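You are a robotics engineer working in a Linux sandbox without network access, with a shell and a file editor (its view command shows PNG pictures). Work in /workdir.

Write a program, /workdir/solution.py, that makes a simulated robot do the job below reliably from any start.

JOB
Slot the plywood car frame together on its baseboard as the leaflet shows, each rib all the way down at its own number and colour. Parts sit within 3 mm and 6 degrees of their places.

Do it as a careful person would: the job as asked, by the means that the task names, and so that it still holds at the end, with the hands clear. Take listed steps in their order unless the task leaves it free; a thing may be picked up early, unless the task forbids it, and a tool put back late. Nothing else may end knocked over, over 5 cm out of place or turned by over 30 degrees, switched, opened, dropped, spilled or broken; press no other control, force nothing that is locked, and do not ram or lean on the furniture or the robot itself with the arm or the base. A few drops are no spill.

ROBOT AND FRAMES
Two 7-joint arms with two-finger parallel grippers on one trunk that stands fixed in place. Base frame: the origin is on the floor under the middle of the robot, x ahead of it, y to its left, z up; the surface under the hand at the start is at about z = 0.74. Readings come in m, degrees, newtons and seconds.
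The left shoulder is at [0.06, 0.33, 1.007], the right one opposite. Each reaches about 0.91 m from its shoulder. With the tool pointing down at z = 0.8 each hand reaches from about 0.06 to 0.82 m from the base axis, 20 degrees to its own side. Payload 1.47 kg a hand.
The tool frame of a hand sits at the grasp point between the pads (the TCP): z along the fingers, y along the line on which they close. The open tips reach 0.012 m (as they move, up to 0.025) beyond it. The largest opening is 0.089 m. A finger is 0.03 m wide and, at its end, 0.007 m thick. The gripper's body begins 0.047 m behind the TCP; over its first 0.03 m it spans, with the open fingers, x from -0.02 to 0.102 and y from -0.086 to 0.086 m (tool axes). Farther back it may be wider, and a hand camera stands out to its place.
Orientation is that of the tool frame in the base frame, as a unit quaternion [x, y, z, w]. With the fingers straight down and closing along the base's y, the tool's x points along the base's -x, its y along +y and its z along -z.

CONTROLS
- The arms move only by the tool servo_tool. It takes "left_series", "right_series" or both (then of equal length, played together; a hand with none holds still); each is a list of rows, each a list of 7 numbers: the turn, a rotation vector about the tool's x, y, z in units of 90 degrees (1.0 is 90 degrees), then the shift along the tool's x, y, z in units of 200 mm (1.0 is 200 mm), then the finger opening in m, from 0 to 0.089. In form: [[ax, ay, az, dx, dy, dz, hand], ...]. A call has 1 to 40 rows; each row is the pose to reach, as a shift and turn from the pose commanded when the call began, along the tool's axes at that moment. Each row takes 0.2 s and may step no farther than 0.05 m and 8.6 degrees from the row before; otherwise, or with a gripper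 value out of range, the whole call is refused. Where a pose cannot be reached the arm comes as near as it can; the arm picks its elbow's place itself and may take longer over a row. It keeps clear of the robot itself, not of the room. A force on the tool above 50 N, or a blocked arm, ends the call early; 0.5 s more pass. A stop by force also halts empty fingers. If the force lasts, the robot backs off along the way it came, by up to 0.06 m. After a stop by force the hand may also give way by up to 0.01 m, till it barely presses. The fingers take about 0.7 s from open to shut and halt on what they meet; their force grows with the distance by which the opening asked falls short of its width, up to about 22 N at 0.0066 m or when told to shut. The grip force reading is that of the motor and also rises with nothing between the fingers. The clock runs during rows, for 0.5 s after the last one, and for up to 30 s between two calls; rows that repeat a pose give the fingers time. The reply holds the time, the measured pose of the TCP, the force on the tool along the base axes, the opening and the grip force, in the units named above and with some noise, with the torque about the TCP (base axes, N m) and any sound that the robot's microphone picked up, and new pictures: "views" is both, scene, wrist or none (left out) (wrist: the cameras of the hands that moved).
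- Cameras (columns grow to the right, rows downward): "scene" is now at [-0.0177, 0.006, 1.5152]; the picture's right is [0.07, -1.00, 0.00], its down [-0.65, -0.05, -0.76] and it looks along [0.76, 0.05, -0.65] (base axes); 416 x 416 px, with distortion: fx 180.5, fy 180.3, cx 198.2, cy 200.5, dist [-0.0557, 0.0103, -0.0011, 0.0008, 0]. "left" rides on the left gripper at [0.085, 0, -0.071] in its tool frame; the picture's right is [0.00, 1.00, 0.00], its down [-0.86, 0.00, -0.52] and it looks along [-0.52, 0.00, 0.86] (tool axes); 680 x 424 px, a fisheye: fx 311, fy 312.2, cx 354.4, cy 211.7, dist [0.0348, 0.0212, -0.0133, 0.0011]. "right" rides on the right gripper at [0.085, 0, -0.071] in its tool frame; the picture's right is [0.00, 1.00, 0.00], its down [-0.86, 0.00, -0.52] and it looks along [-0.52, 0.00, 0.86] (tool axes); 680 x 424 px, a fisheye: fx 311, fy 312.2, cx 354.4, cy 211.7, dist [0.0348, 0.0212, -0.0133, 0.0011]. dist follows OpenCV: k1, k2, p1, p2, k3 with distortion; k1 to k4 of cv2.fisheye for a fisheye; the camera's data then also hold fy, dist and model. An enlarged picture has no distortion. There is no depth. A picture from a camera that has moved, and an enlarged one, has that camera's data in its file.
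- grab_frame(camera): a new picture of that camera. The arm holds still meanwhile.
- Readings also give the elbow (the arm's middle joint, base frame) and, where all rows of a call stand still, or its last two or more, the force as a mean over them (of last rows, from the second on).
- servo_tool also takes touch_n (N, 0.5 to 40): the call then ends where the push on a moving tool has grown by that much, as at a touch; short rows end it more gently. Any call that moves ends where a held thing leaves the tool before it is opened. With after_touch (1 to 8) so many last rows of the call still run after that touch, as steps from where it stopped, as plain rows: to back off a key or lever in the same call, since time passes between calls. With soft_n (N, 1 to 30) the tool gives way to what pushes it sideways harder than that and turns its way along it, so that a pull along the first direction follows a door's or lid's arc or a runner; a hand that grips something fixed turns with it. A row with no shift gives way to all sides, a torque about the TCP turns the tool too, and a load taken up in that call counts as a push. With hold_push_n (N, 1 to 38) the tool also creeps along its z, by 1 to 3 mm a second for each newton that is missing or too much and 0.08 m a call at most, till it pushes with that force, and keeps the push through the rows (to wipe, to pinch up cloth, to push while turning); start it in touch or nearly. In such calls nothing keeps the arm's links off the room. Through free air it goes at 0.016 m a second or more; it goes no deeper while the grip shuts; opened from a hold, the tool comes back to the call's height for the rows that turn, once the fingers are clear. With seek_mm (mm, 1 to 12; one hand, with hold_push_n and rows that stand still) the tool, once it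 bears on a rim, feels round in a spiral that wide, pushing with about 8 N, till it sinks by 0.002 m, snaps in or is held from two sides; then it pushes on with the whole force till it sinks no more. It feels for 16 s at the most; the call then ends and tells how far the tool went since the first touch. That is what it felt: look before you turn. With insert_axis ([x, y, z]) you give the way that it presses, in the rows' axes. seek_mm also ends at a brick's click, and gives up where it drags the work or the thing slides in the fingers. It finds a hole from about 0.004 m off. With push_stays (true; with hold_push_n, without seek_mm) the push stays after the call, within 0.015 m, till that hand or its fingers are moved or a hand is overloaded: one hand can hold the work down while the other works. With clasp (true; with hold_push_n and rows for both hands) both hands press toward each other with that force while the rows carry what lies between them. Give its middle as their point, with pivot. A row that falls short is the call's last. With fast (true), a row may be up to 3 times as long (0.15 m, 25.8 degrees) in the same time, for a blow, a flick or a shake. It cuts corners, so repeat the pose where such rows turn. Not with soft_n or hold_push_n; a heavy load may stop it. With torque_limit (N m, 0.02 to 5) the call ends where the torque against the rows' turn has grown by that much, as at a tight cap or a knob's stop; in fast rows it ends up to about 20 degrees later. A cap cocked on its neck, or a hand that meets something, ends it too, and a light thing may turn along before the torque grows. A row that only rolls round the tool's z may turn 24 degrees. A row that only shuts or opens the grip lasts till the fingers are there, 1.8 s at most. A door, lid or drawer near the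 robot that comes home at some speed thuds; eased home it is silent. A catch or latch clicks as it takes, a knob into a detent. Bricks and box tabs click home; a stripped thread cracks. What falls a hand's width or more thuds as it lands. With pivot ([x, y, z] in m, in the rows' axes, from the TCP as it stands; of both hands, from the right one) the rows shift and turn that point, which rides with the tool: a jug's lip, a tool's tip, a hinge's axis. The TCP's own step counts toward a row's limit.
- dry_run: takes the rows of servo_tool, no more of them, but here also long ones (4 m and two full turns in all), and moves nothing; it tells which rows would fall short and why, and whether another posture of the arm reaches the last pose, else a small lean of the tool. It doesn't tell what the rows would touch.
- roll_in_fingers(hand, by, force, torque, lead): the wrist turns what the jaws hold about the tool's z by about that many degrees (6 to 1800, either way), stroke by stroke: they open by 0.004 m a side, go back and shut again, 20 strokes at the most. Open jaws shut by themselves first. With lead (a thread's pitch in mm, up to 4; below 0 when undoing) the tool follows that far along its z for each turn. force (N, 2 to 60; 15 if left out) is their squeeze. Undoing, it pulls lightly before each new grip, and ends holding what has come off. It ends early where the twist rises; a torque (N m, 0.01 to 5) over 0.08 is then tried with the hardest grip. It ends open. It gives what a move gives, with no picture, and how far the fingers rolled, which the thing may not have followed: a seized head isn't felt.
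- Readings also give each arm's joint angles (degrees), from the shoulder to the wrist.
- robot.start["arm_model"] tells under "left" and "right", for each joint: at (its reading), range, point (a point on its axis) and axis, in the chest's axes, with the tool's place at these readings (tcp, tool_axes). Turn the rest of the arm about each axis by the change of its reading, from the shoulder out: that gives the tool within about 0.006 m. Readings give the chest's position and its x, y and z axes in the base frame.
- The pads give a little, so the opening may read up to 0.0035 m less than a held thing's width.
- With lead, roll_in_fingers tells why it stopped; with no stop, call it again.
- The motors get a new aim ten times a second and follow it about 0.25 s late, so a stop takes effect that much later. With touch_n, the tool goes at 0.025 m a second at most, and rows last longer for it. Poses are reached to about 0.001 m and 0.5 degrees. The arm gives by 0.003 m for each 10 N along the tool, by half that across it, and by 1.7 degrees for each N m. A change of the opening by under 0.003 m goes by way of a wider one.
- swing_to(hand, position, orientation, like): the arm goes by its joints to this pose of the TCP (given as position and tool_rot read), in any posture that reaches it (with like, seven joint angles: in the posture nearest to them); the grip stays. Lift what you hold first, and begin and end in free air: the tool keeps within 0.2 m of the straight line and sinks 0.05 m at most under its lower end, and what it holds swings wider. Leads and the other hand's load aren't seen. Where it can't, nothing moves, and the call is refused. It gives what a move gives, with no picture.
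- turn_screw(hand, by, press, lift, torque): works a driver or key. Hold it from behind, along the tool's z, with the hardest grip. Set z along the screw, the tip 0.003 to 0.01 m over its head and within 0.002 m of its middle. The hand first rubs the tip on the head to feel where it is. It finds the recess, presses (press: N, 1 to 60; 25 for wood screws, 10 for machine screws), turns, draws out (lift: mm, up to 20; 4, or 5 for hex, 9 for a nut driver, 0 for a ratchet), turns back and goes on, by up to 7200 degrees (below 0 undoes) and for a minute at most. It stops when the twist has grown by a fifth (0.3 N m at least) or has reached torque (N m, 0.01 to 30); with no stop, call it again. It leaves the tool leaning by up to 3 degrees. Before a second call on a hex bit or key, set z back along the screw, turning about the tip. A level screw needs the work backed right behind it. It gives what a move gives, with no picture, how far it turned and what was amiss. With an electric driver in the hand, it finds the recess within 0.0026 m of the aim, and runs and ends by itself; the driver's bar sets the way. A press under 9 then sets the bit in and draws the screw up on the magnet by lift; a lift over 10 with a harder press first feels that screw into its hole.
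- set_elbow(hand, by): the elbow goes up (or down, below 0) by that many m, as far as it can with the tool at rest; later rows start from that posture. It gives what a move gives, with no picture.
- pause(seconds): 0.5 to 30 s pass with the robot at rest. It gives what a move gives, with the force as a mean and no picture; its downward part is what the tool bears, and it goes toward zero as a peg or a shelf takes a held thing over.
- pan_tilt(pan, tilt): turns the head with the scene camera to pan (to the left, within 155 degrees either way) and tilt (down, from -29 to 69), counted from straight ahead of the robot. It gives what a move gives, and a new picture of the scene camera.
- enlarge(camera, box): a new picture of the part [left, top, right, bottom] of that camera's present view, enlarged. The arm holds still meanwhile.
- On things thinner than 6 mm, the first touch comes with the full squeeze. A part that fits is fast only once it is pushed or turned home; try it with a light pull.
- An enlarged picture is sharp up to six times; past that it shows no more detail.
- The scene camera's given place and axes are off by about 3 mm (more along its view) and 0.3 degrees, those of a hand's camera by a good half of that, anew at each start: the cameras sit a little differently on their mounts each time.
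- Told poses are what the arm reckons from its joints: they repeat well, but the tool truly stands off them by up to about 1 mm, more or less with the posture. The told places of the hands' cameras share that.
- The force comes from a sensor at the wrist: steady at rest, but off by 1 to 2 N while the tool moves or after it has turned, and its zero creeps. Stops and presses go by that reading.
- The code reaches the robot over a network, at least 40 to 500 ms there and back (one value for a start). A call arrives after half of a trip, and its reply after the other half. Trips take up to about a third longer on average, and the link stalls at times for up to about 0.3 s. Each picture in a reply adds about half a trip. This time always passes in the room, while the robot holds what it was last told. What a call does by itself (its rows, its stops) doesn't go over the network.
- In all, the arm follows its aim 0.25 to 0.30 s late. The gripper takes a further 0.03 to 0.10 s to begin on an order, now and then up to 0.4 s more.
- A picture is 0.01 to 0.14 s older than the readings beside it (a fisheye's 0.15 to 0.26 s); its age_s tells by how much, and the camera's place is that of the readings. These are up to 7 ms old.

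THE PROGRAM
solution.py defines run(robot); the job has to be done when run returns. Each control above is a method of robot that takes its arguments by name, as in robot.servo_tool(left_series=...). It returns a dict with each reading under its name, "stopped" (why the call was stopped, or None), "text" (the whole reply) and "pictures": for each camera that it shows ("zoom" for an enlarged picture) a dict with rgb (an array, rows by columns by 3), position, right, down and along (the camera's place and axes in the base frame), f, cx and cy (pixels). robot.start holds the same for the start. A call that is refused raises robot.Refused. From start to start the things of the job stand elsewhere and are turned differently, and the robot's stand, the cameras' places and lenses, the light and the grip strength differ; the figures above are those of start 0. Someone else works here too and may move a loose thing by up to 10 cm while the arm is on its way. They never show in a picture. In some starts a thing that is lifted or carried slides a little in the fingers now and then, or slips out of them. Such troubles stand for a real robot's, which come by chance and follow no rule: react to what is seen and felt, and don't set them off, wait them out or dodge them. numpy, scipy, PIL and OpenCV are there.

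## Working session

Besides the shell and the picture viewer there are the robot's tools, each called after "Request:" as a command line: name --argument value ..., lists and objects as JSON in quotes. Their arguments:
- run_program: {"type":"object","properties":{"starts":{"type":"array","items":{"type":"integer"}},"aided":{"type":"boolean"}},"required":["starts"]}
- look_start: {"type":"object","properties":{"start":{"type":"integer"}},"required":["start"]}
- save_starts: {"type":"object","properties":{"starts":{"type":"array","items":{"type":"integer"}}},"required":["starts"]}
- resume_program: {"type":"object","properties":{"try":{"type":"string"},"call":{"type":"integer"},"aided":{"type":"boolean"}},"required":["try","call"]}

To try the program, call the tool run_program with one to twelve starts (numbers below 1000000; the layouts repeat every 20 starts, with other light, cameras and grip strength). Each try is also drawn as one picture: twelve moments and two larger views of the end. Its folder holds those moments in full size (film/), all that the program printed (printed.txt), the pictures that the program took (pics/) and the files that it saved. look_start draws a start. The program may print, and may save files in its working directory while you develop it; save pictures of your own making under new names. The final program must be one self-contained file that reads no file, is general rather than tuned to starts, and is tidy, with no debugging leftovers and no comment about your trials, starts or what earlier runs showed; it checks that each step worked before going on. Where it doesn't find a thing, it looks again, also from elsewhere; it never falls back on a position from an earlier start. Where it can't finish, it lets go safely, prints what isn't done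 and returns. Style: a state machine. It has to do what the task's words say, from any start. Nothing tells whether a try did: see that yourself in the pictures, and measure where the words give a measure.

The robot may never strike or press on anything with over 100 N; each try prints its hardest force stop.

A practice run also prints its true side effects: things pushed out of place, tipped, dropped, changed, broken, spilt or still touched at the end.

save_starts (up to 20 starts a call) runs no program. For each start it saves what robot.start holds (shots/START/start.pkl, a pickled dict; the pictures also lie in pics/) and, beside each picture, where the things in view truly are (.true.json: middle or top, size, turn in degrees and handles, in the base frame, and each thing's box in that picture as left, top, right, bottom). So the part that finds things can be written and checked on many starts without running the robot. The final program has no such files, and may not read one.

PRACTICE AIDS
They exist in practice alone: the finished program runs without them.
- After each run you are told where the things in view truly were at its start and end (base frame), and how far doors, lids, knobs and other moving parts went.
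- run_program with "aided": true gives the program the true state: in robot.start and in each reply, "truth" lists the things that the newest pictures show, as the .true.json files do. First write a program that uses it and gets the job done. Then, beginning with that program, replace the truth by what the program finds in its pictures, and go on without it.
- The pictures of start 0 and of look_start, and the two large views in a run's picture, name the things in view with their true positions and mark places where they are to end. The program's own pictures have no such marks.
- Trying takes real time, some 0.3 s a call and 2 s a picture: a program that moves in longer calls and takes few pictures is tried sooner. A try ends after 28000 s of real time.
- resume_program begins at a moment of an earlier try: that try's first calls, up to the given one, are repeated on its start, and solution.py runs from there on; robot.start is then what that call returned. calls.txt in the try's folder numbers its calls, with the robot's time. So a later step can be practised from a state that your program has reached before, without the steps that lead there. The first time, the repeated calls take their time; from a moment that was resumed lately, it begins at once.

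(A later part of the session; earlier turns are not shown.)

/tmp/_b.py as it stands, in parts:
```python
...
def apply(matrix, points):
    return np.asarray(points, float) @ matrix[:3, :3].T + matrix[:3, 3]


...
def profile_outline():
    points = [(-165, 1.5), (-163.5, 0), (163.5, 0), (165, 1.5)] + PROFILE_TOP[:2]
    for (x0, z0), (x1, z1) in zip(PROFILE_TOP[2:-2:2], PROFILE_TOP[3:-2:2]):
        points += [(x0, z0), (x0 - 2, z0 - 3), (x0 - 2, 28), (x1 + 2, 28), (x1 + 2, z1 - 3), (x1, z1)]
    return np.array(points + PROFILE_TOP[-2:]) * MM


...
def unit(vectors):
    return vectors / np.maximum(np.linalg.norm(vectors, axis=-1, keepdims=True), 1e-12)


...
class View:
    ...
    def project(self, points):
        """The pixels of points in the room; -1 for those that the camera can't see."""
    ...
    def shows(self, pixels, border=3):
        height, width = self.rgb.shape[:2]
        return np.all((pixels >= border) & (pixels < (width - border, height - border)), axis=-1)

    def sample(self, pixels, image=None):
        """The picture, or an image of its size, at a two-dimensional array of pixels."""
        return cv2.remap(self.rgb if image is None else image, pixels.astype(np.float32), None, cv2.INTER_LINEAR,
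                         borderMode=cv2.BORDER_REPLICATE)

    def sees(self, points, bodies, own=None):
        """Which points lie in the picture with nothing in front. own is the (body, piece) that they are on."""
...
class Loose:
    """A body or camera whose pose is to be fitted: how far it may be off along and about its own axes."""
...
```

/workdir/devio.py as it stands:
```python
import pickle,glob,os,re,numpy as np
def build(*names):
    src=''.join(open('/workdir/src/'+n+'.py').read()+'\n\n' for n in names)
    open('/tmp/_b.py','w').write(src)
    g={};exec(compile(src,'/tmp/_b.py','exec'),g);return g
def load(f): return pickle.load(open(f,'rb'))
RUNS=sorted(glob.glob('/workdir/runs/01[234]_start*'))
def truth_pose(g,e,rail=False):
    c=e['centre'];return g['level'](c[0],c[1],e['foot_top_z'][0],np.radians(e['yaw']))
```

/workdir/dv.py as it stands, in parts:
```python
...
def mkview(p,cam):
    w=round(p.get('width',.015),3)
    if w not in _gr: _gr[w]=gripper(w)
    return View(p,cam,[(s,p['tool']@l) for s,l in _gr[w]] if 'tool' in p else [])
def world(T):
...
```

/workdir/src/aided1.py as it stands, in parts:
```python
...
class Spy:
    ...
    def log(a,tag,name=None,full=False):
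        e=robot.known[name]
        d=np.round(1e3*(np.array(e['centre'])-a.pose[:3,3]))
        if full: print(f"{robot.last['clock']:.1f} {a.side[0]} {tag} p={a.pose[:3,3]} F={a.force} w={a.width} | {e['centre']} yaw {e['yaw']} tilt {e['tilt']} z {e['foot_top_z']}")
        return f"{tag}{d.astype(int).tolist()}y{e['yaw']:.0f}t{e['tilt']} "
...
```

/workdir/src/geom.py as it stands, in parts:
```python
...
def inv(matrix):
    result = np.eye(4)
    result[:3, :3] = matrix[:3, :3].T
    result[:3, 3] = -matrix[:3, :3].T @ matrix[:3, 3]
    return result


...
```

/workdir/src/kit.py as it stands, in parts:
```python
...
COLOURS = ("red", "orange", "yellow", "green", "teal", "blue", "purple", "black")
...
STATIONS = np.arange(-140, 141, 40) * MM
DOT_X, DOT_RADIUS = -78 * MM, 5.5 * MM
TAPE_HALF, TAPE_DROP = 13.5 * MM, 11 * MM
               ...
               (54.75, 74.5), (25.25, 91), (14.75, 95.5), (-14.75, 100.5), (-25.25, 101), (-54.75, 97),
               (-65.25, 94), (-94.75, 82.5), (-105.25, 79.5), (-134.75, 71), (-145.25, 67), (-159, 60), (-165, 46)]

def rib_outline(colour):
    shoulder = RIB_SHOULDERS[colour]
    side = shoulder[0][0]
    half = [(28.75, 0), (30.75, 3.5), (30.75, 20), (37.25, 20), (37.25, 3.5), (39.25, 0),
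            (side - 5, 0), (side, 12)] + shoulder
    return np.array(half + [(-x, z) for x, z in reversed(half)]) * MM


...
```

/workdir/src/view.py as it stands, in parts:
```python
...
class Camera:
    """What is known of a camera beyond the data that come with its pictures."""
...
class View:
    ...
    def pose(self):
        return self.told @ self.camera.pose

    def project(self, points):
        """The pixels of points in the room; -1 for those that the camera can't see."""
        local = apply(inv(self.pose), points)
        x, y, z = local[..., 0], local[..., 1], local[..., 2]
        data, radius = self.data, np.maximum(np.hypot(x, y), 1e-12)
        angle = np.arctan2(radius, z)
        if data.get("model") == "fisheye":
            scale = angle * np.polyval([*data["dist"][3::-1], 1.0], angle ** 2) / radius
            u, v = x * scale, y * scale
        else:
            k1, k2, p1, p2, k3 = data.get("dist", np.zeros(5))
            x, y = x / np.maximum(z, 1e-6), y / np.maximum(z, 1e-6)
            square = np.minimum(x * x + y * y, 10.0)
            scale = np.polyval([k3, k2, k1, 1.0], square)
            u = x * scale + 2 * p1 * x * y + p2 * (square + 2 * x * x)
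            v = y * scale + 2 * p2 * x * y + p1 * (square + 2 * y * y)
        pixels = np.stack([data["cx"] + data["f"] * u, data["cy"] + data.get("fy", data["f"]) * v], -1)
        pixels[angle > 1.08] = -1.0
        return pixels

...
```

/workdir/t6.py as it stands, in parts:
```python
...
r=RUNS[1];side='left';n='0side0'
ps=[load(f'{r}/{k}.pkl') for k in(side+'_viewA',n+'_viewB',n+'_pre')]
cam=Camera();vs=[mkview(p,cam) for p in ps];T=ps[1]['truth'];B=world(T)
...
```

View /workdir/v/a.png

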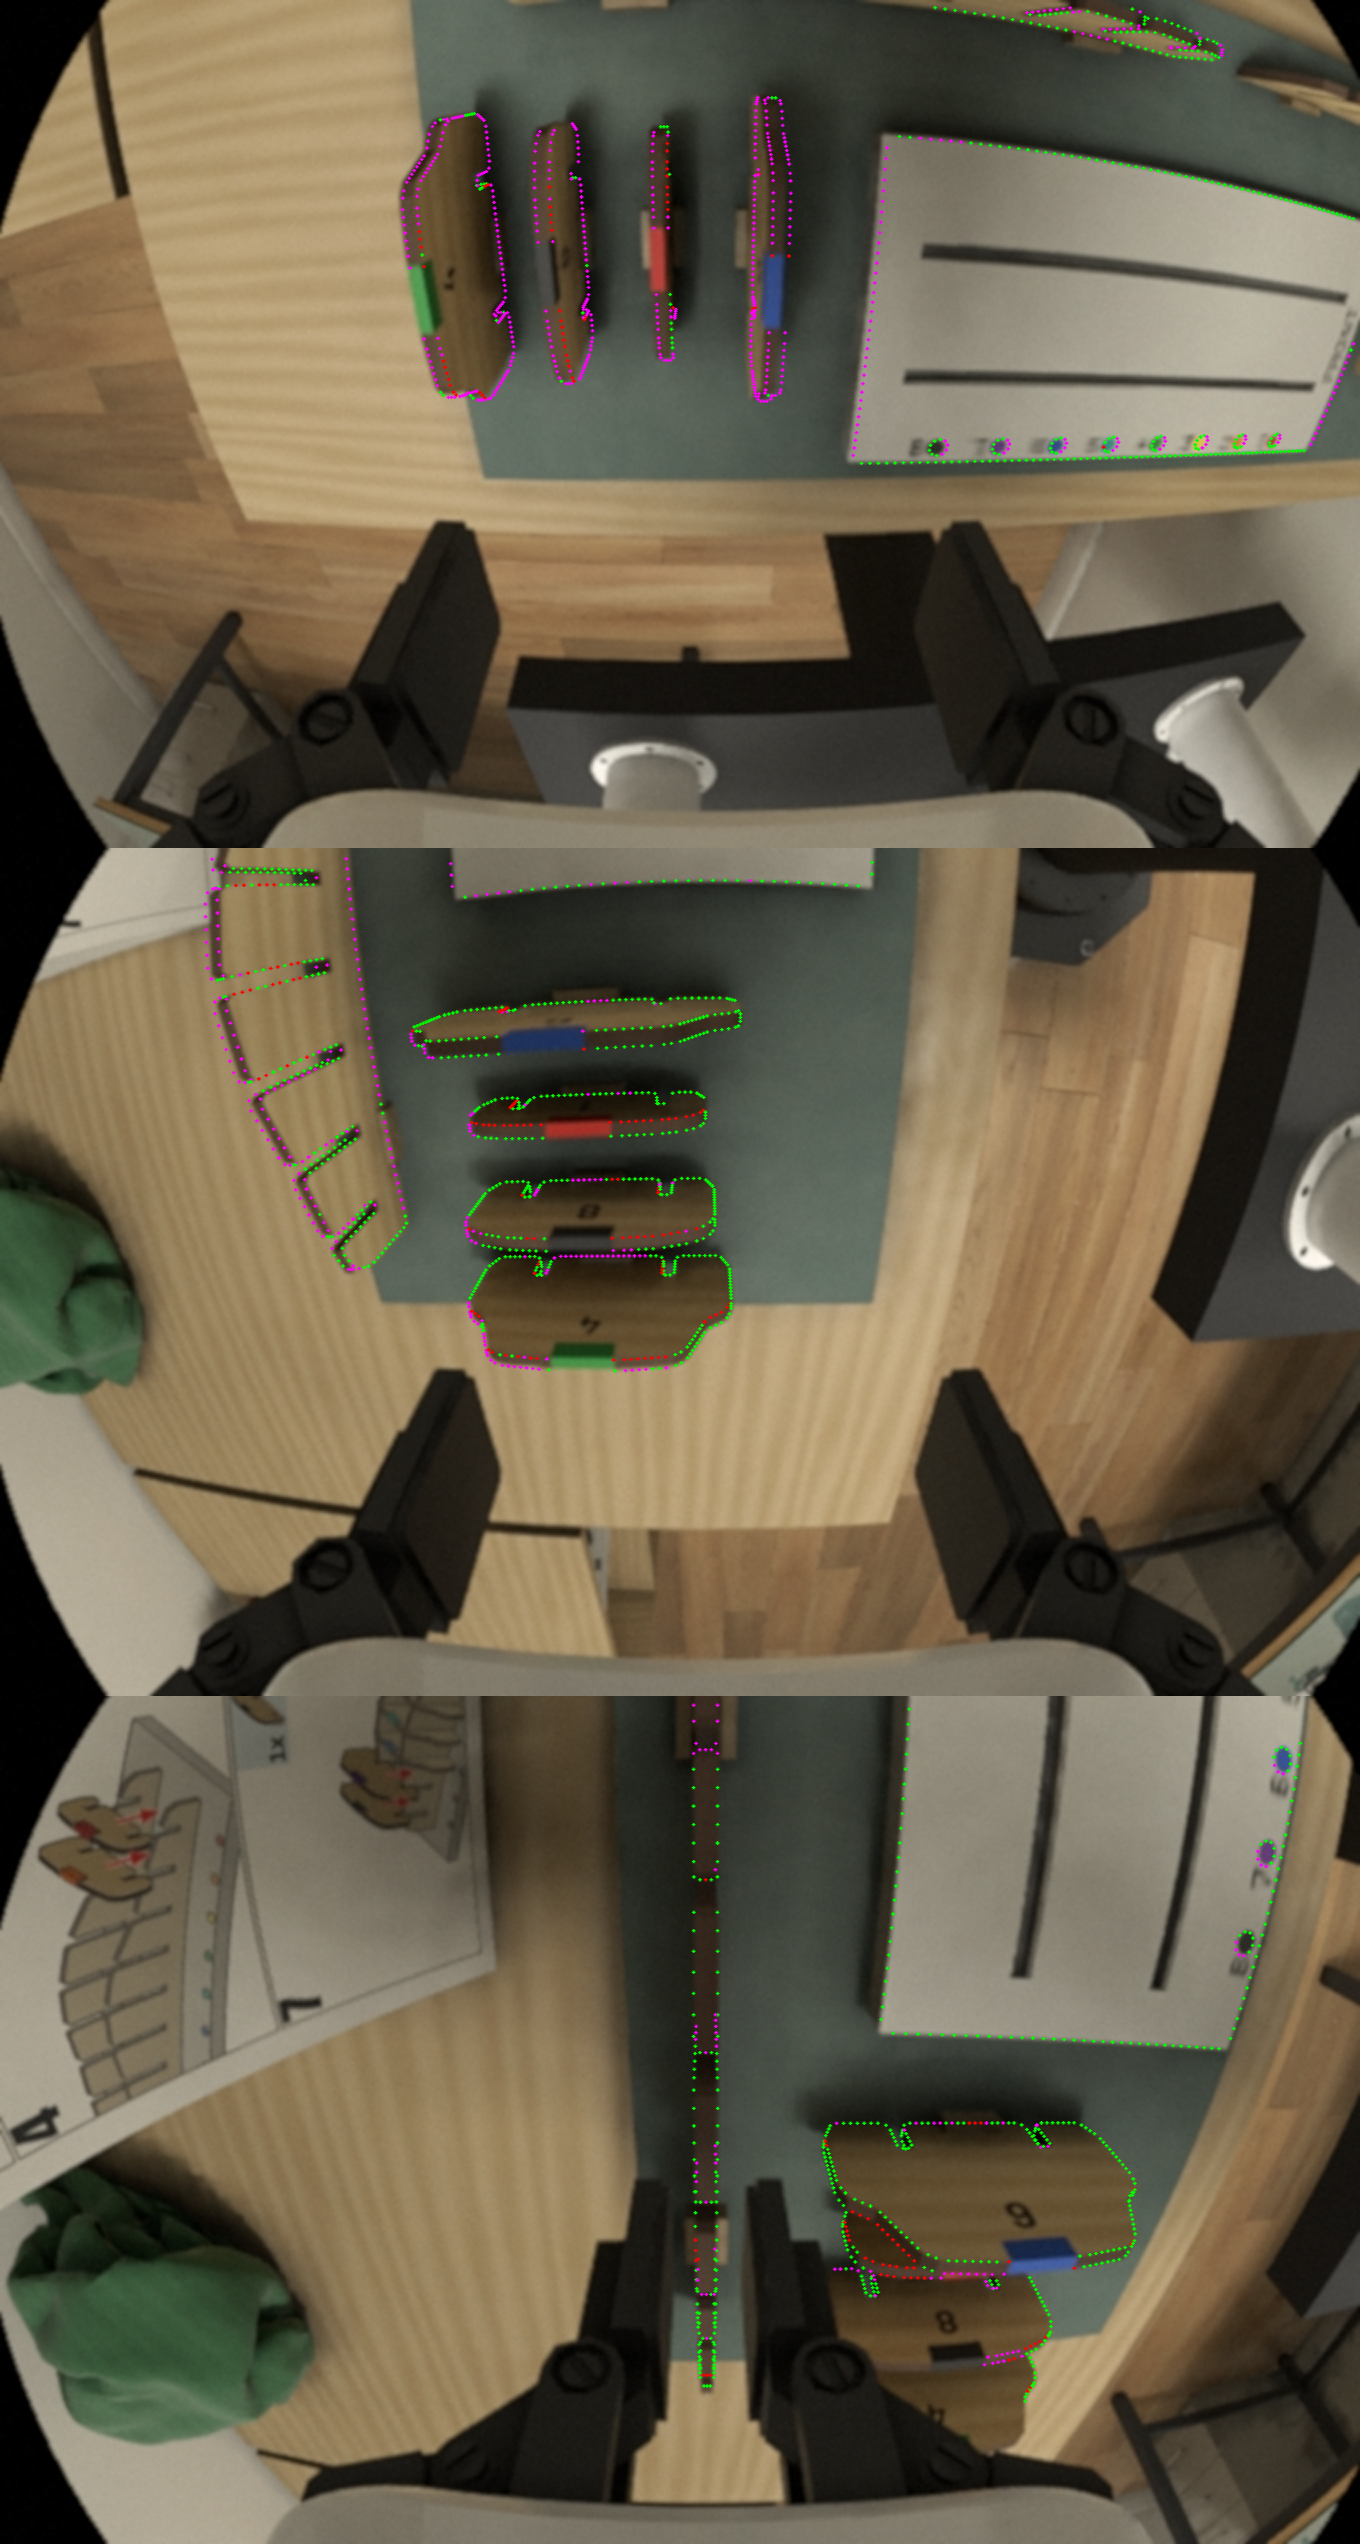

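```bash
cd /workdir; sed -i 's|data.get("fy", data\["f"\]) \* v\], -1)|data.get("fy", data["f"]) * v], -1) - 0.5|' src/view.py; grep -n "0.5$" src/view.py; cat > t7.py <<'E'
from dv import *
import sys
for r in RUNS[:8]:
  for side in('left','right'):
    fs=sorted(glob.glob(r+'/*.pkl'))
    fs=[f'{r}/{side}_viewA.pkl']+[f for f in fs if f.endswith(('_viewB.pkl','_pre.pkl','_out.pkl'))]
    print(r[-8:],side)
    for f in fs:
        p=load(f)
        if p['side']!=side: continue
        cam=Camera();v=mkview(p,cam);B=world(p['truth'])
        tg=[B[k] for k in B]
        L=Loose(cam,(3,3,3),.02)
        res=fit([v],tg,[L],list(B.values()),(4,3,2,1.2,1.0))
        if r in RUNS[1:3]: print('  ',f.split('/')[-1].ljust(22),cam.pose[:3,3]*1e3,'%.2f'%(sum(a*b for a,b in res)/sum(b for a,b in res)),p['age_s'],(p['tool']-p['aim'])[:3,3]*1e3, (inv(p['tool'])@v.told)[:3,3]*1e3)
E
python t7.py; head -12 runs/012_start6/calls.txt | cut -c1-250
```

```text
50:        pixels = np.stack([data["cx"] + data["f"] * u, data["cy"] + data.get("fy", data["f"]) * v], -1) - 0.5
2_start4 left
2_start4 right
2_start6 left
   left_viewA.pkl         [ 1.97 -1.02 -6.98] 0.77 0.2 [ 0.1 -0.1 -0.1] [ 84.74  -0.66 -70.43]
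   0side0_out.pkl         [-0.71 -0.99 -7.57] 0.74 0.199 [-0.2  0.1 -0.2] [ 84.8    0.74 -70.26]
   0side0_pre.pkl         [-0.05 -2.3  -6.6 ] 0.73 0.191 [-0.2 -0.6  0.8] [ 84.3    0.74 -70.2 ]
   0side0_viewB.pkl       [-1.26  1.53  0.18] 0.19 0.198 [ 0.3 -0.2  0.3] [ 84.2    0.78 -70.26]
   2red_out.pkl           [ 2.35 -0.26 -6.9 ] 0.77 0.204 [ 0.  -0.3  0.2] [ 84.4  -0.8 -70.2]
   2red_pre.pkl           [ 1.71 -0.72 -8.17] 0.80 0.204 [-0.6 -0.4 -0.7] [ 84.36  -0.3  -70.37]
   5green_out.pkl         [ 1.67 -0.33 -7.29] 0.75 0.195 [0.1 0.1 0.4] [ 84.1  -0.6 -69.9]
   5green_pre.pkl         [ 1.31 -1.   -7.43] 0.85 0.192 [-0.1  0.2 -0.6] [ 84.36  -0.4  -70.47]
   7blue_out.pkl          [ 1.41 -0.55 -6.16] 0.72 0.182 [-0.2  0.3  0.4] [ 84.4   -0.42 -70.  ]
   7blue_pre.pkl          [ 1.99 -0.81 -7.03] 0.78 0.18 [ 0.2 -0.4  0.1] [ 84.36  -0.52 -70.47]
   9black_out.pkl         [ 1.73 -1.11 -3.96] 0.29 0.187 [-0.1  0.4  0.1] [ 84.26  -0.53 -70.27]
   9black_pre.pkl         [ 1.54 -0.32 -2.7 ] 0.23 0.184 [-0.5  0.4 -0.8] [ 84.12  -0.43 -70.74]
2_start6 right
   right_viewA.pkl        [ 0.31  2.2  -2.21] 0.81 0.236 [-0.2 -0.3 -0.3] [ 85.06  -0.52 -70.77]
   1side1_out.pkl         [-0.11  2.47 -1.55] 0.84 0.222 [-0.2 -0.5  0.6] [ 85.3    0.08 -70.68]
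   1side1_pre.pkl         [ 0.37  2.88 -3.1 ] 0.82 0.214 [0.1 0.5 0.4] [ 85.3   -0.42 -70.38]
   1side1_viewB.pkl       [-0.53  2.62 -2.48] 0.90 0.221 [ 0.  -0.5  0.1] [ 85.4   -0.34 -70.7 ]
   3orange_out.pkl        [ 0.21  1.59 -2.49] 0.83 0.227 [ 0.1 -0.3 -0.2] [ 84.64  -0.11 -70.83]
   3orange_pre.pkl        [ 1.48  1.69 -3.25] 0.77 0.212 [ 0.   0.2 -0.2] [ 84.64  -0.51 -70.53]
   4yellow_1_out.pkl      [-0.05  2.01 -2.34] 0.81 0.23 [-0.3  0.1 -0.2] [ 85.    -0.14 -70.5 ]
   4yellow_1_pre.pkl      [ 0.34  2.2  -2.14] 0.72 0.206 [-0.6 -0.1 -0.4] [ 84.66  -0.25 -70.37]
   4yellow_pre.pkl        [ 0.75  2.33 -2.26] 0.73 0.232 [-0.3 -0.4  0.3] [ 84.8   -0.41 -70.8 ]
   6teal_out.pkl          [ 0.99  1.96 -2.88] 0.78 0.232 [-0.1  0.6  0.4] [ 85.    -0.54 -70.4 ]
   6teal_pre.pkl          [ 0.38  2.28 -2.49] 0.60 0.232 [0.  0.2 0.2] [ 84.82  -0.22 -70.54]
   8purple_out.pkl        [ 0.31  2.05 -3.61] 0.68 0.219 [-0.1 -0.3 -0.5] [ 84.8   -0.24 -70.9 ]
   8purple_pre.pkl        [ 0.69  2.27 -3.21] 0.41 0.237 [ 0.   0.5 -0.4] [ 85.04  -0.1  -70.83]
3_start0 left
   left_viewA.pkl         [ 1.93  1.14 -2.7 ] 0.83 0.192 [-0.1  0.2 -0.2] [ 85.3   -0.66 -70.7 ]
   0side0_out.pkl         [ 0.18  0.63 -3.57] 0.77 0.203 [0.  0.  0.4] [ 84.4    0.2  -69.86]
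   0side0_pre.pkl         [ 0.67  0.74 -3.12] 0.75 0.19 [ 0.1 -0.6 -0.4] [ 84.3   -0.54 -70.  ]
   0side0_viewB.pkl       [ 0.5   0.21 -4.02] 0.80 0.197 [ 0.2  0.2 -0.3] [ 84.   -0.2 -70.3]
   2red_out.pkl           [ 1.53  1.72 -2.57] 0.78 0.179 [-0.5  0.2  0.5] [ 85.38  -0.7  -70.36]
   2red_pre.pkl           [ 2.06  1.6  -2.08] 0.81 0.201 [ 0.3 -0.4 -0.5] [ 85.2   -0.67 -70.7 ]
   5green_out.pkl         [ 1.83  1.39 -2.76] 0.79 0.184 [-1.1 -0.4  1. ] [ 85.48  -0.93 -70.06]
   5green_pre.pkl         [ 1.68  1.79 -1.75] 0.86 0.195 [-0.1 -0.9 -1. ] [ 85.3   -0.43 -70.8 ]
   7blue_out.pkl          [ 2.23  1.3  -3.9 ] 0.71 0.205 [-0.3 -0.4  1. ] [ 84.78  -0.63 -69.06]
   7blue_pre.pkl          [ 1.91  1.71 -2.01] 0.74 0.18 [ 0.1 -0.3 -0.6] [ 85.34  -0.57 -70.63]
   9black_out.pkl         [ 1.89  1.02 -1.91] 0.68 0.201 [-0.2 -0.4  0. ] [ 85.18  -0.73 -70.36]
   9black_pre.pkl         [ 2.17  2.05 -2.55] 0.77 0.203 [ 0.5 -1.1  0.1] [ 85.24  -0.93 -70.23]
3_start0 right
   right_viewA.pkl        [1.63 0.27 1.53] 0.79 0.209 [ 0.4  0.4 -0.1] [ 85.2   -0.09 -70.7 ]
   1side1_out.pkl         [0.38 0.81 2.1 ] 0.80 0.216 [-0.2  0.3  0.1] [ 85.11   0.32 -70.51]
   1side1_pre.pkl         [0.73 0.92 2.46] 0.81 0.216 [ 0.  -0.1 -0.8] [ 85.83  -0.08 -71.56]
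   1side1_viewB.pkl       [0.94 1.82 1.12] 0.86 0.224 [ 0.6 -0.2  0.4] [ 85.56   0.22 -70.03]
   3orange_out.pkl        [0.54 0.59 1.05] 0.77 0.199 [ 0.  -0.1  0.4] [ 85.44   0.01 -70.33]
   3orange_pre.pkl        [ 1.23 -0.01  1.33] 0.77 0.203 [-0.2  0.4  0.1] [ 85.08  -0.06 -70.26]
   4yellow_out.pkl        [0.58 0.49 1.07] 0.79 0.202 [ 0.2 -0.6  0.2] [ 85.14  -0.29 -70.13]
   4yellow_pre.pkl        [1.39 0.23 1.41] 0.69 0.196 [-0.2 -0.3  0. ] [ 85.04  -0.56 -70.93]
   6teal_out.pkl          [1.29 0.18 1.88] 0.75 0.218 [-0.6  0.3 -0.3] [ 85.39  -0.34 -70.51]
   6teal_pre.pkl          [1.43 0.36 1.48] 0.58 0.205 [-0.5 -0.1 -0.3] [ 85.24  -0.29 -70.58]
   8purple_out.pkl        [0.71 0.35 1.67] 0.67 0.206 [-0.7 -0.2  0.8] [ 85.22  -0.42 -70.32]
   8purple_pre.pkl        [ 1.19 -0.3   2.38] 0.56 0.202 [ 0.3 -0.2  1.2] [ 85.14  -0.51 -70.69]
_start10 left
_start10 right
_start13 left
_start13 right
3_start2 left
3_start2 right
3_start5 left
3_start5 right
3_start8 left
3_start8 right
1 3.9 s swing_to
2 3.9 s grab_frame
3 7.5 s swing_to
4 7.6 s grab_frame
5 7.7 s grab_frame
6 10.3 s swing_to
7 10.3 s grab_frame
8 12.3 s servo_tool
9 12.4 s grab_frame
10 15.4 s servo_tool
11 16.6 s servo_tool
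12 18.5 s servo_tool
```

```bash
cd /workdir; cat > t8.py <<'E'
from dv import *
def rectify(v,P,us,vs,mk):
    uu,vv=np.meshgrid(us,vs);X=apply(P,mk(uu,vv));px=v.project(X);ok=v.shows(px)
    return v.sample(px),ok,X
res=.25*MM
acc={}
def add(k,im,ok):
    a=acc.setdefault(k,[0,0]);a[0]=a[0]+im*ok[...,None];a[1]=a[1]+ok[...,None]
for r in RUNS:
  for k in('0side0_hover','0side0_out','0side0_pre','1side1_pre','left_viewA','right_viewA'):
    try:p=load(f'{r}/{k}.pkl')
    except: continue
    cam=Camera();v=mkview(p,cam);B=world(p['truth'])
    L=Loose(cam,(3,3,4),.2)
    out=fit([v],list(B.values()),[L],list(B.values()),(7,5,3,2,1.2,1.0))
    if sum(a*b for a,b in out)/sum(b for a,b in out)<.65: continue
    if k in('0side0_hover','0side0_out','left_viewA','right_viewA'):
        im,ok,X=rectify(v,B['board'].pose,np.arange(-195,195,.25)*MM,np.arange(-95,-20,.25)[::-1]*MM,lambda u,w:np.dstack([w,-u,0*u]))
        ok&=v.sees(X[::8,::8].reshape(-1,3)+(0,0,.002),[B['side0']]).reshape(X[::8,::8].shape[:2]).repeat(8,0).repeat(8,1)[:ok.shape[0],:ok.shape[1]]
        add('board',im,ok)
    for kk,n in(('1side1_pre','side0'),('1side1_pre','side0')):
      if k==kk:
        P=B[n].pose;s=np.sign(apply(inv(P),v.pose[:3,3])[1])
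        im,ok,X=rectify(v,P,np.arange(-195,195,.25)*MM,np.arange(-5,110,.25)[::-1]*MM,lambda u,w:np.dstack([u,0*u+s*.003,w]))
        add('prof',im,ok)
ims=[]
for k,(a,n) in acc.items():
    im=np.clip(a/np.maximum(n,1)*1.3,0,255).astype(np.uint8)[...,::-1].copy()
    if k=='prof':
        o=profile_outline()/MM;cv2.polylines(im,[np.round(np.c_[(o[:,0]+195)*4,(110-.25-o[:,1])*4]*16).astype(np.int32)],True,(0,255,0),1,cv2.LINE_AA,4)
    else:
        for s in STATIONS: cv2.circle(im,(int((-s/MM+195)*64),int((-20.25-DOT_X/MM)*64)),int(DOT_RADIUS/MM*64),(0,255,0),1,cv2.LINE_AA,4)
        cv2.rectangle(im,(20,-1),(1540,271),(0,255,0),1)
    ims.append(im)
cv2.imwrite('v/a.png',np.vstack(ims))
E
python t8.py
```

```text
(no output)
```

View /workdir/v/a.png

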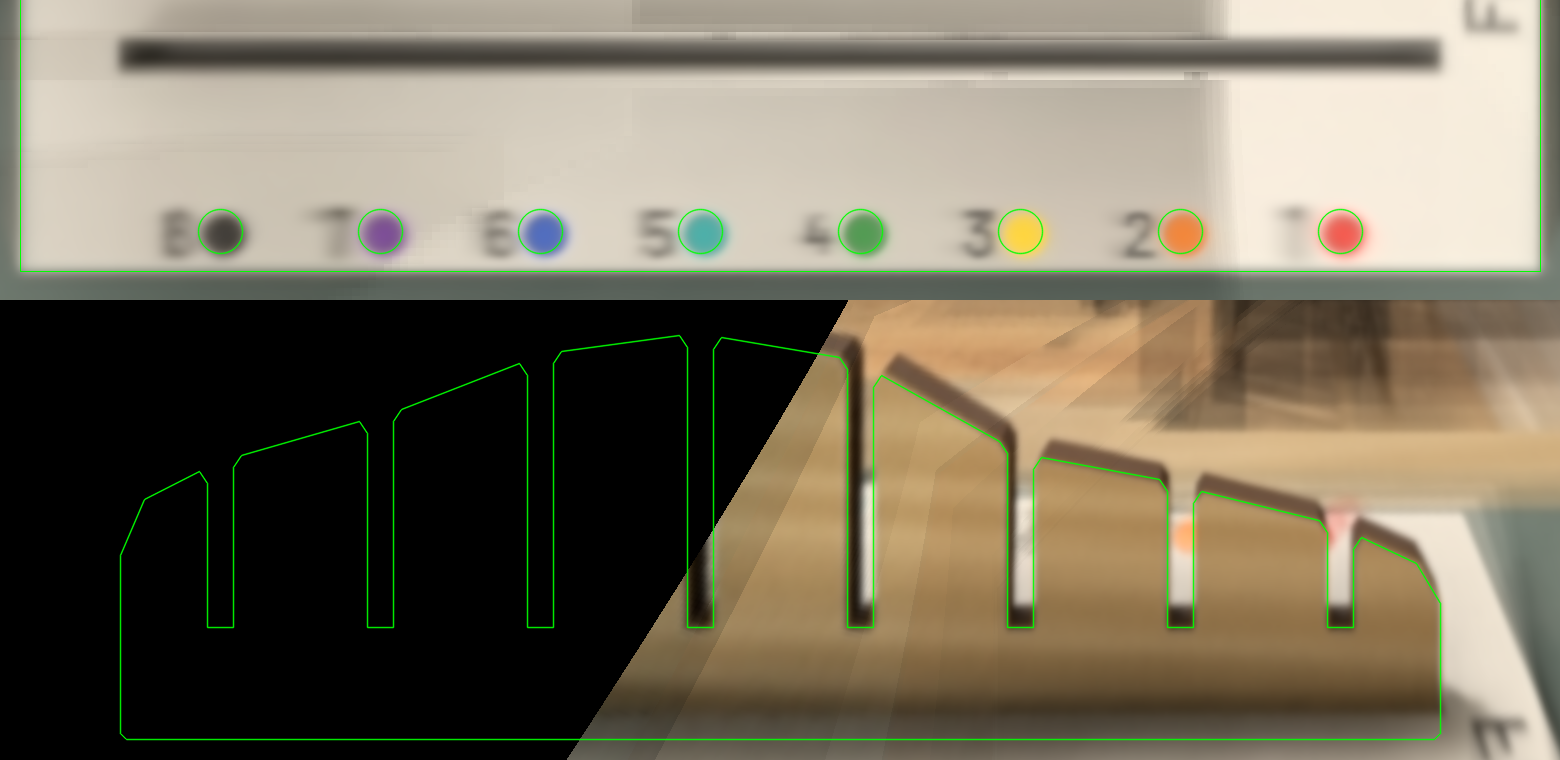

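```bash
cd /workdir; cat > t8.py <<'E'
from dv import *
def rectify(v,P,us,vs,mk):
    uu,vv=np.meshgrid(us,vs);X=apply(P,mk(uu,vv));px=v.project(X);ok=v.shows(px)
    return v.sample(px),ok,X
acc={}
def add(k,im,ok):
    a=acc.setdefault(k,[0,0]);a[0]=a[0]+im*ok[...,None];a[1]=a[1]+ok[...,None]
for r in RUNS:
  for k,n in(('0side0_out','side1'),('0side0_hover','side1'),('0side0_viewB','side0'),):
    try:p=load(f'{r}/{k}.pkl')
    except: continue
    cam=Camera();v=mkview(p,cam);B=world(p['truth'])
    L=Loose(cam,(3,3,4),.2)
    out=fit([v],list(B.values()),[L],list(B.values()),(7,5,3,2,1.2,1.0))
    if sum(a*b for a,b in out)/sum(b for a,b in out)<.6: continue
    P=B[n].pose;s=np.sign(apply(inv(P),v.pose[:3,3])[1])
    im,ok,X=rectify(v,P,np.arange(-180,40,1/6)*MM,np.arange(20,110,1/6)[::-1]*MM,lambda u,w:np.dstack([u,0*u+s*.003,w]))
    add(k,im,ok)
ims=[]
for k,(a,n) in acc.items():
    im=np.clip(a/np.maximum(n,1)*1.5,0,255).astype(np.uint8)[...,::-1].copy()
    o=profile_outline()/MM;cv2.polylines(im,[np.round(np.c_[(o[:,0]+180)*6,(110-1/6-o[:,1])*6]*16).astype(np.int32)],True,(0,255,0),1,cv2.LINE_AA,4)
    ims.append(im)
cv2.imwrite('v/a.png',np.vstack(ims[::2]))
E
python t8.py
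```

```text
(no output)
```

View /workdir/v/a.png

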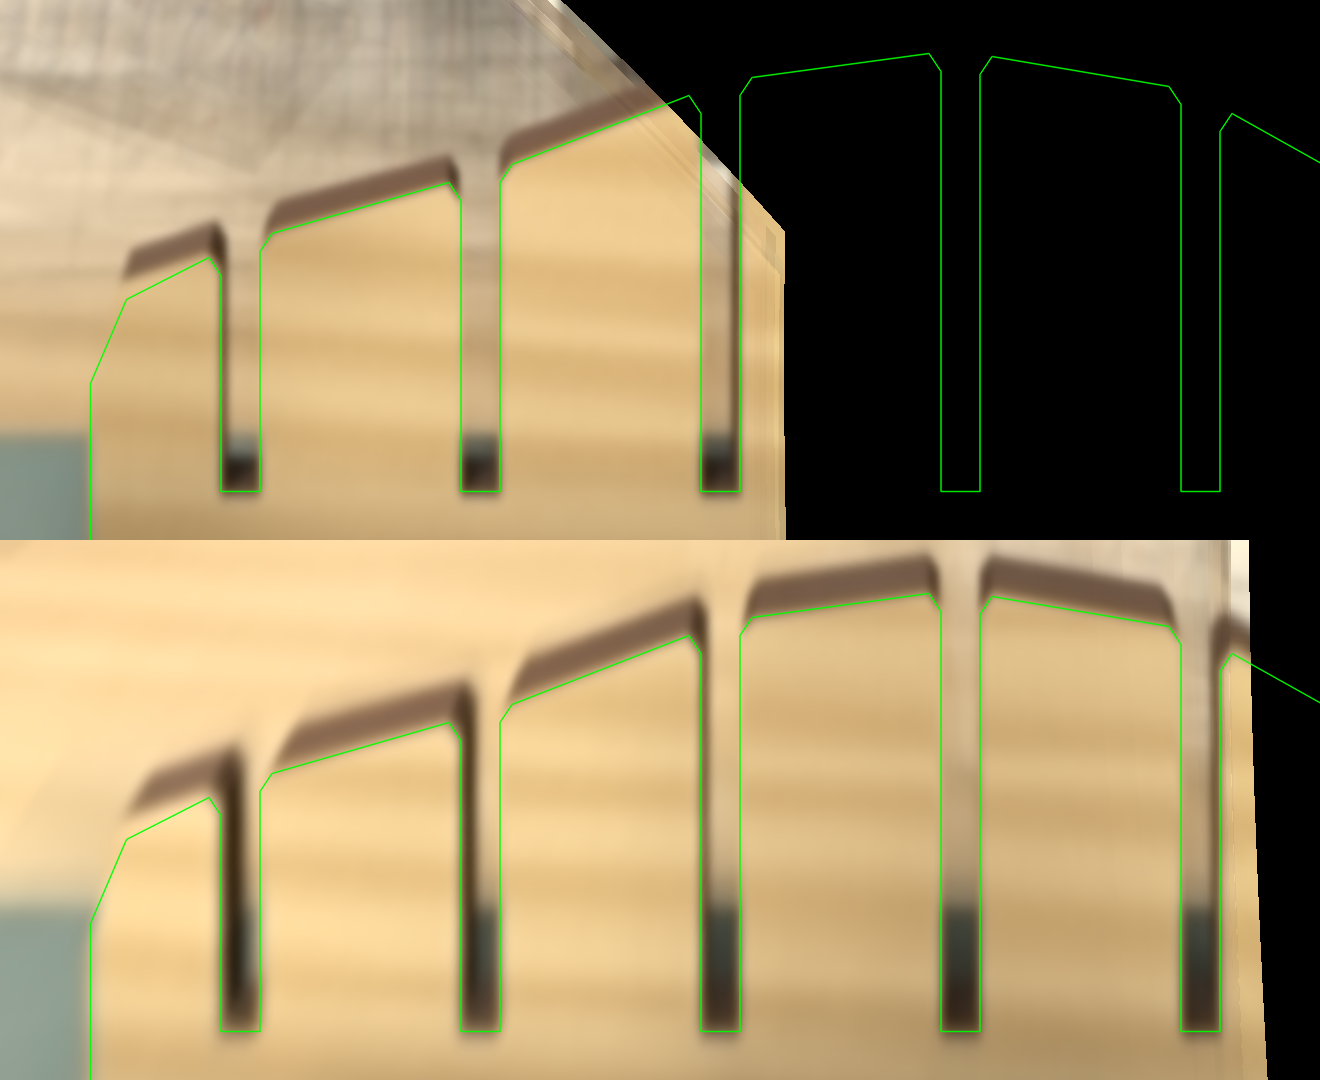

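```bash
cd /workdir; sed -i 's/(-145.25, 67), (-159, 60), (-165, 46)/(-145.25, 68), (-159, 63.3), (-165, 53)/; s/DOT_X, DOT_RADIUS = -78 \* MM, 5.5 \* MM/DOT_X, DOT_RADIUS = -78.5 * MM, 5.3 * MM/' src/kit.py; cat > t9.py <<'E'
from dv import *
S={}
def feat(c): c=c+8;return np.c_[np.log(c[:,0]/c[:,1]),np.log(c[:,2]/c[:,1]),np.log(c.mean(1)/208)]
for r in RUNS:
  for side,n in(('left','0side0'),('right','1side1')):
   white=None
   for k in(side+'_viewA',n+'_viewB',n+'_pre'):
    try:p=load(f'{r}/{k}.pkl')
    except: continue
    cam=Camera();v=mkview(p,cam);B=world(p['truth']);bs=list(B.values())
    out=fit([v],bs,[Loose(cam,(3,3,4),.2)],bs,(7,5,3,2,1.2,1.0))
    if sum(a*b for a,b in out)/sum(b for a,b in out)<.6: continue
    def get(X,own=None):
        ok=v.sees(X,bs,own);return v.sample(v.project(X[ok])[None])[0] if ok.any() else np.zeros((0,3))
    if white is None:
        X=apply(B['board'].pose,[(x,y,.001) for x in(-.055,0,.06) for y in np.arange(-.16,.17,.02)]);white=np.median(get(X),0);S.setdefault('WHITE',[]).append([*np.log(white[[0,2]]/white[1]),white.mean()/255])
    def put(name,X,own=None):
        c=get(X,own)
        if len(c): S.setdefault(name,[]).append(np.median(feat(c/white*200),0))
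    for i,c in enumerate(COLOURS):
        b=B[c];h=b.shape.high[2];s=np.sign(apply(inv(b.pose),v.pose[:3,3])[1]);e=unit(apply(inv(b.pose),v.pose[:3,3])-(0,0,h))
        put('top '+c,apply(b.pose,[(x,0,h) for x in(-.008,0,.008)]),(b,0))
        if abs(e[1])>.35:
            put('side '+c,apply(b.pose,[(x,s*.003,h-.005) for x in(-.008,0,.008)]),(b,0))
            put('face',apply(b.pose,[(x,s*.003,h*.6) for x in(-.03,-.02,.02,.03)]),(b,0))
            put('facelow',apply(b.pose,[(x,s*.003,.012) for x in(-.046,.046)]),(b,0))
        o=rib_outline(c);put('rim',apply(b.pose,[(sx*(o[12,0]+o[11,0])/2,0,(o[12,1]+o[11,1])/2) for sx in(1,-1)]) if len(o)==26 else apply(b.pose,[(sx*(o[13,0]+o[12,0])/2,0,(o[13,1]+o[12,1])/2) for sx in(1,-1)]),(b,0))
        put('dot '+c,apply(B['board'].pose,[(DOT_X,STATIONS[i],.001)]))
    put('mat',apply(B['board'].pose,[(-.1,y,-.019) for y in(-.3,-.25,.25,.3)]))
    put('matsh',apply(B['board'].pose,[(.035+x,y,-.019) for x in(-.04,.04) for y in(-.312,-.267,.267,.312)]))
    put('table',apply(B['board'].pose,[(.05,y,-.031) for y in(-.47,-.5,.47,.5)]))
for k in sorted(S):
    a=np.array(S[k]);print(k.ljust(12),len(a),'a',np.percentile(a[:,0],[2,50,98]),'b',np.percentile(a[:,1],[2,50,98]),'l',np.percentile(a[:,2],[2,50,98]),'a+b',np.percentile(a[:,0]+a[:,1],[2,50,98]))
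E
python t9.py
```

```text
WHITE        40 a [-0.01  0.04  0.12] b [-0.15 -0.07 -0.04] l [0.53 0.66 0.83] a+b [-0.08 -0.04  0.  ]
dot black    60 a [-0.01  0.01  0.05] b [-0.03  0.01  0.06] l [-1.36 -1.11 -0.71] a+b [-0.03  0.02  0.06]
dot blue     60 a [-0.45 -0.36 -0.17] b [0.44 0.64 0.68] l [-0.79 -0.57 -0.42] a+b [0.22 0.27 0.32]
dot green    40 a [-0.76 -0.57 -0.45] b [-0.62 -0.48 -0.39] l [-0.71 -0.59 -0.49] a+b [-1.38 -1.05 -0.84]
dot orange   56 a [0.39 0.47 0.53] b [-0.74 -0.56 -0.46] l [-0.32 -0.22 -0.17] a+b [-0.23 -0.12 -0.03]
dot purple   60 a [0.21 0.42 0.48] b [0.41 0.72 0.82] l [-0.76 -0.55 -0.38] a+b [0.62 1.14 1.3 ]
dot red      49 a [0.64 0.87 1.04] b [-0.1  -0.04 -0.01] l [-0.57 -0.42 -0.34] a+b [0.59 0.83 0.95]
dot teal     40 a [-1.01 -0.74 -0.54] b [0.01 0.03 0.04] l [-0.49 -0.39 -0.31] a+b [-0.98 -0.71 -0.52]
dot yellow   42 a [0.04 0.12 0.14] b [-1.15 -0.89 -0.77] l [-0.13 -0.07 -0.03] a+b [-1.02 -0.79 -0.69]
face         206 a [0.13 0.15 0.22] b [-0.38 -0.3  -0.25] l [-0.95 -0.65 -0.28] a+b [-0.19 -0.15 -0.11]
facelow      225 a [0.12 0.15 0.29] b [-0.56 -0.32 -0.23] l [-1.53 -1.04 -0.48] a+b [-0.28 -0.15 -0.09]
mat          120 a [-0.14 -0.12 -0.11] b [-0.02 -0.01  0.01] l [-0.68 -0.53 -0.3 ] a+b [-0.15 -0.13 -0.11]
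matsh        80 a [-0.13 -0.08  0.01] b [-0.22 -0.07  0.  ] l [-1.85 -1.27 -0.66] a+b [-0.25 -0.14 -0.1 ]
rim          414 a [0.17 0.19 0.21] b [-0.19 -0.12 -0.09] l [-1.27 -0.88 -0.56] a+b [-0.    0.07  0.1 ]
side black   40 a [0.05 0.1  0.15] b [-0.19 -0.12 -0.05] l [-2.05 -1.87 -1.76] a+b [-0.09 -0.02  0.05]
side blue    20 a [-0.46 -0.42 -0.39] b [0.6  0.62 0.65] l [-1.19 -1.07 -0.97] a+b [0.16 0.2  0.22]
side green   40 a [-0.79 -0.73 -0.69] b [-0.84 -0.74 -0.69] l [-1.45 -1.32 -1.19] a+b [-1.6  -1.47 -1.4 ]
side orange  17 a [0.6  0.63 0.65] b [-1.29 -1.18 -0.96] l [-1.12 -1.02 -0.8 ] a+b [-0.64 -0.56 -0.35]
side purple  40 a [0.53 0.57 0.6 ] b [0.81 0.88 0.93] l [-1.13 -0.88 -0.71] a+b [1.34 1.45 1.53]
side teal    22 a [-1.22 -1.16 -1.05] b [0.01 0.02 0.04] l [-0.78 -0.69 -0.55] a+b [-1.2  -1.13 -1.03]
side yellow  20 a [0.14 0.15 0.16] b [-1.74 -1.65 -1.53] l [-0.51 -0.45 -0.36] a+b [-1.59 -1.5  -1.38]
table        80 a [0.06 0.12 0.15] b [-0.26 -0.23 -0.17] l [-0.8  -0.25  0.04] a+b [-0.16 -0.1  -0.06]
top black    58 a [-0.02 -0.    0.02] b [-0.    0.04  0.06] l [-0.98 -0.78 -0.63] a+b [0.01 0.03 0.07]
top blue     60 a [-0.49 -0.38 -0.31] b [0.58 0.64 0.68] l [-1.01 -0.58 -0.16] a+b [0.18 0.26 0.28]
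top green    40 a [-0.75 -0.68 -0.62] b [-0.59 -0.53 -0.49] l [-0.51 -0.37 -0.26] a+b [-1.34 -1.21 -1.11]
top orange   40 a [0.55 0.57 0.59] b [-0.98 -0.87 -0.78] l [-0.6  -0.43 -0.29] a+b [-0.41 -0.31 -0.22]
top purple   40 a [0.48 0.51 0.54] b [0.79 0.84 0.86] l [-0.8  -0.58 -0.42] a+b [1.28 1.35 1.4 ]
top red      40 a [0.89 0.96 1.12] b [-0.07 -0.03 -0.01] l [-0.68 -0.5  -0.28] a+b [0.88 0.93 1.06]
top teal     53 a [-1.17 -1.05 -0.97] b [0.02 0.04 0.05] l [-0.53 -0.42 -0.27] a+b [-1.13 -1.02 -0.93]
top yellow   60 a [0.06 0.13 0.15] b [-1.51 -1.35 -1.06] l [-0.3  -0.17 -0.03] a+b [-1.37 -1.23 -0.96]
```

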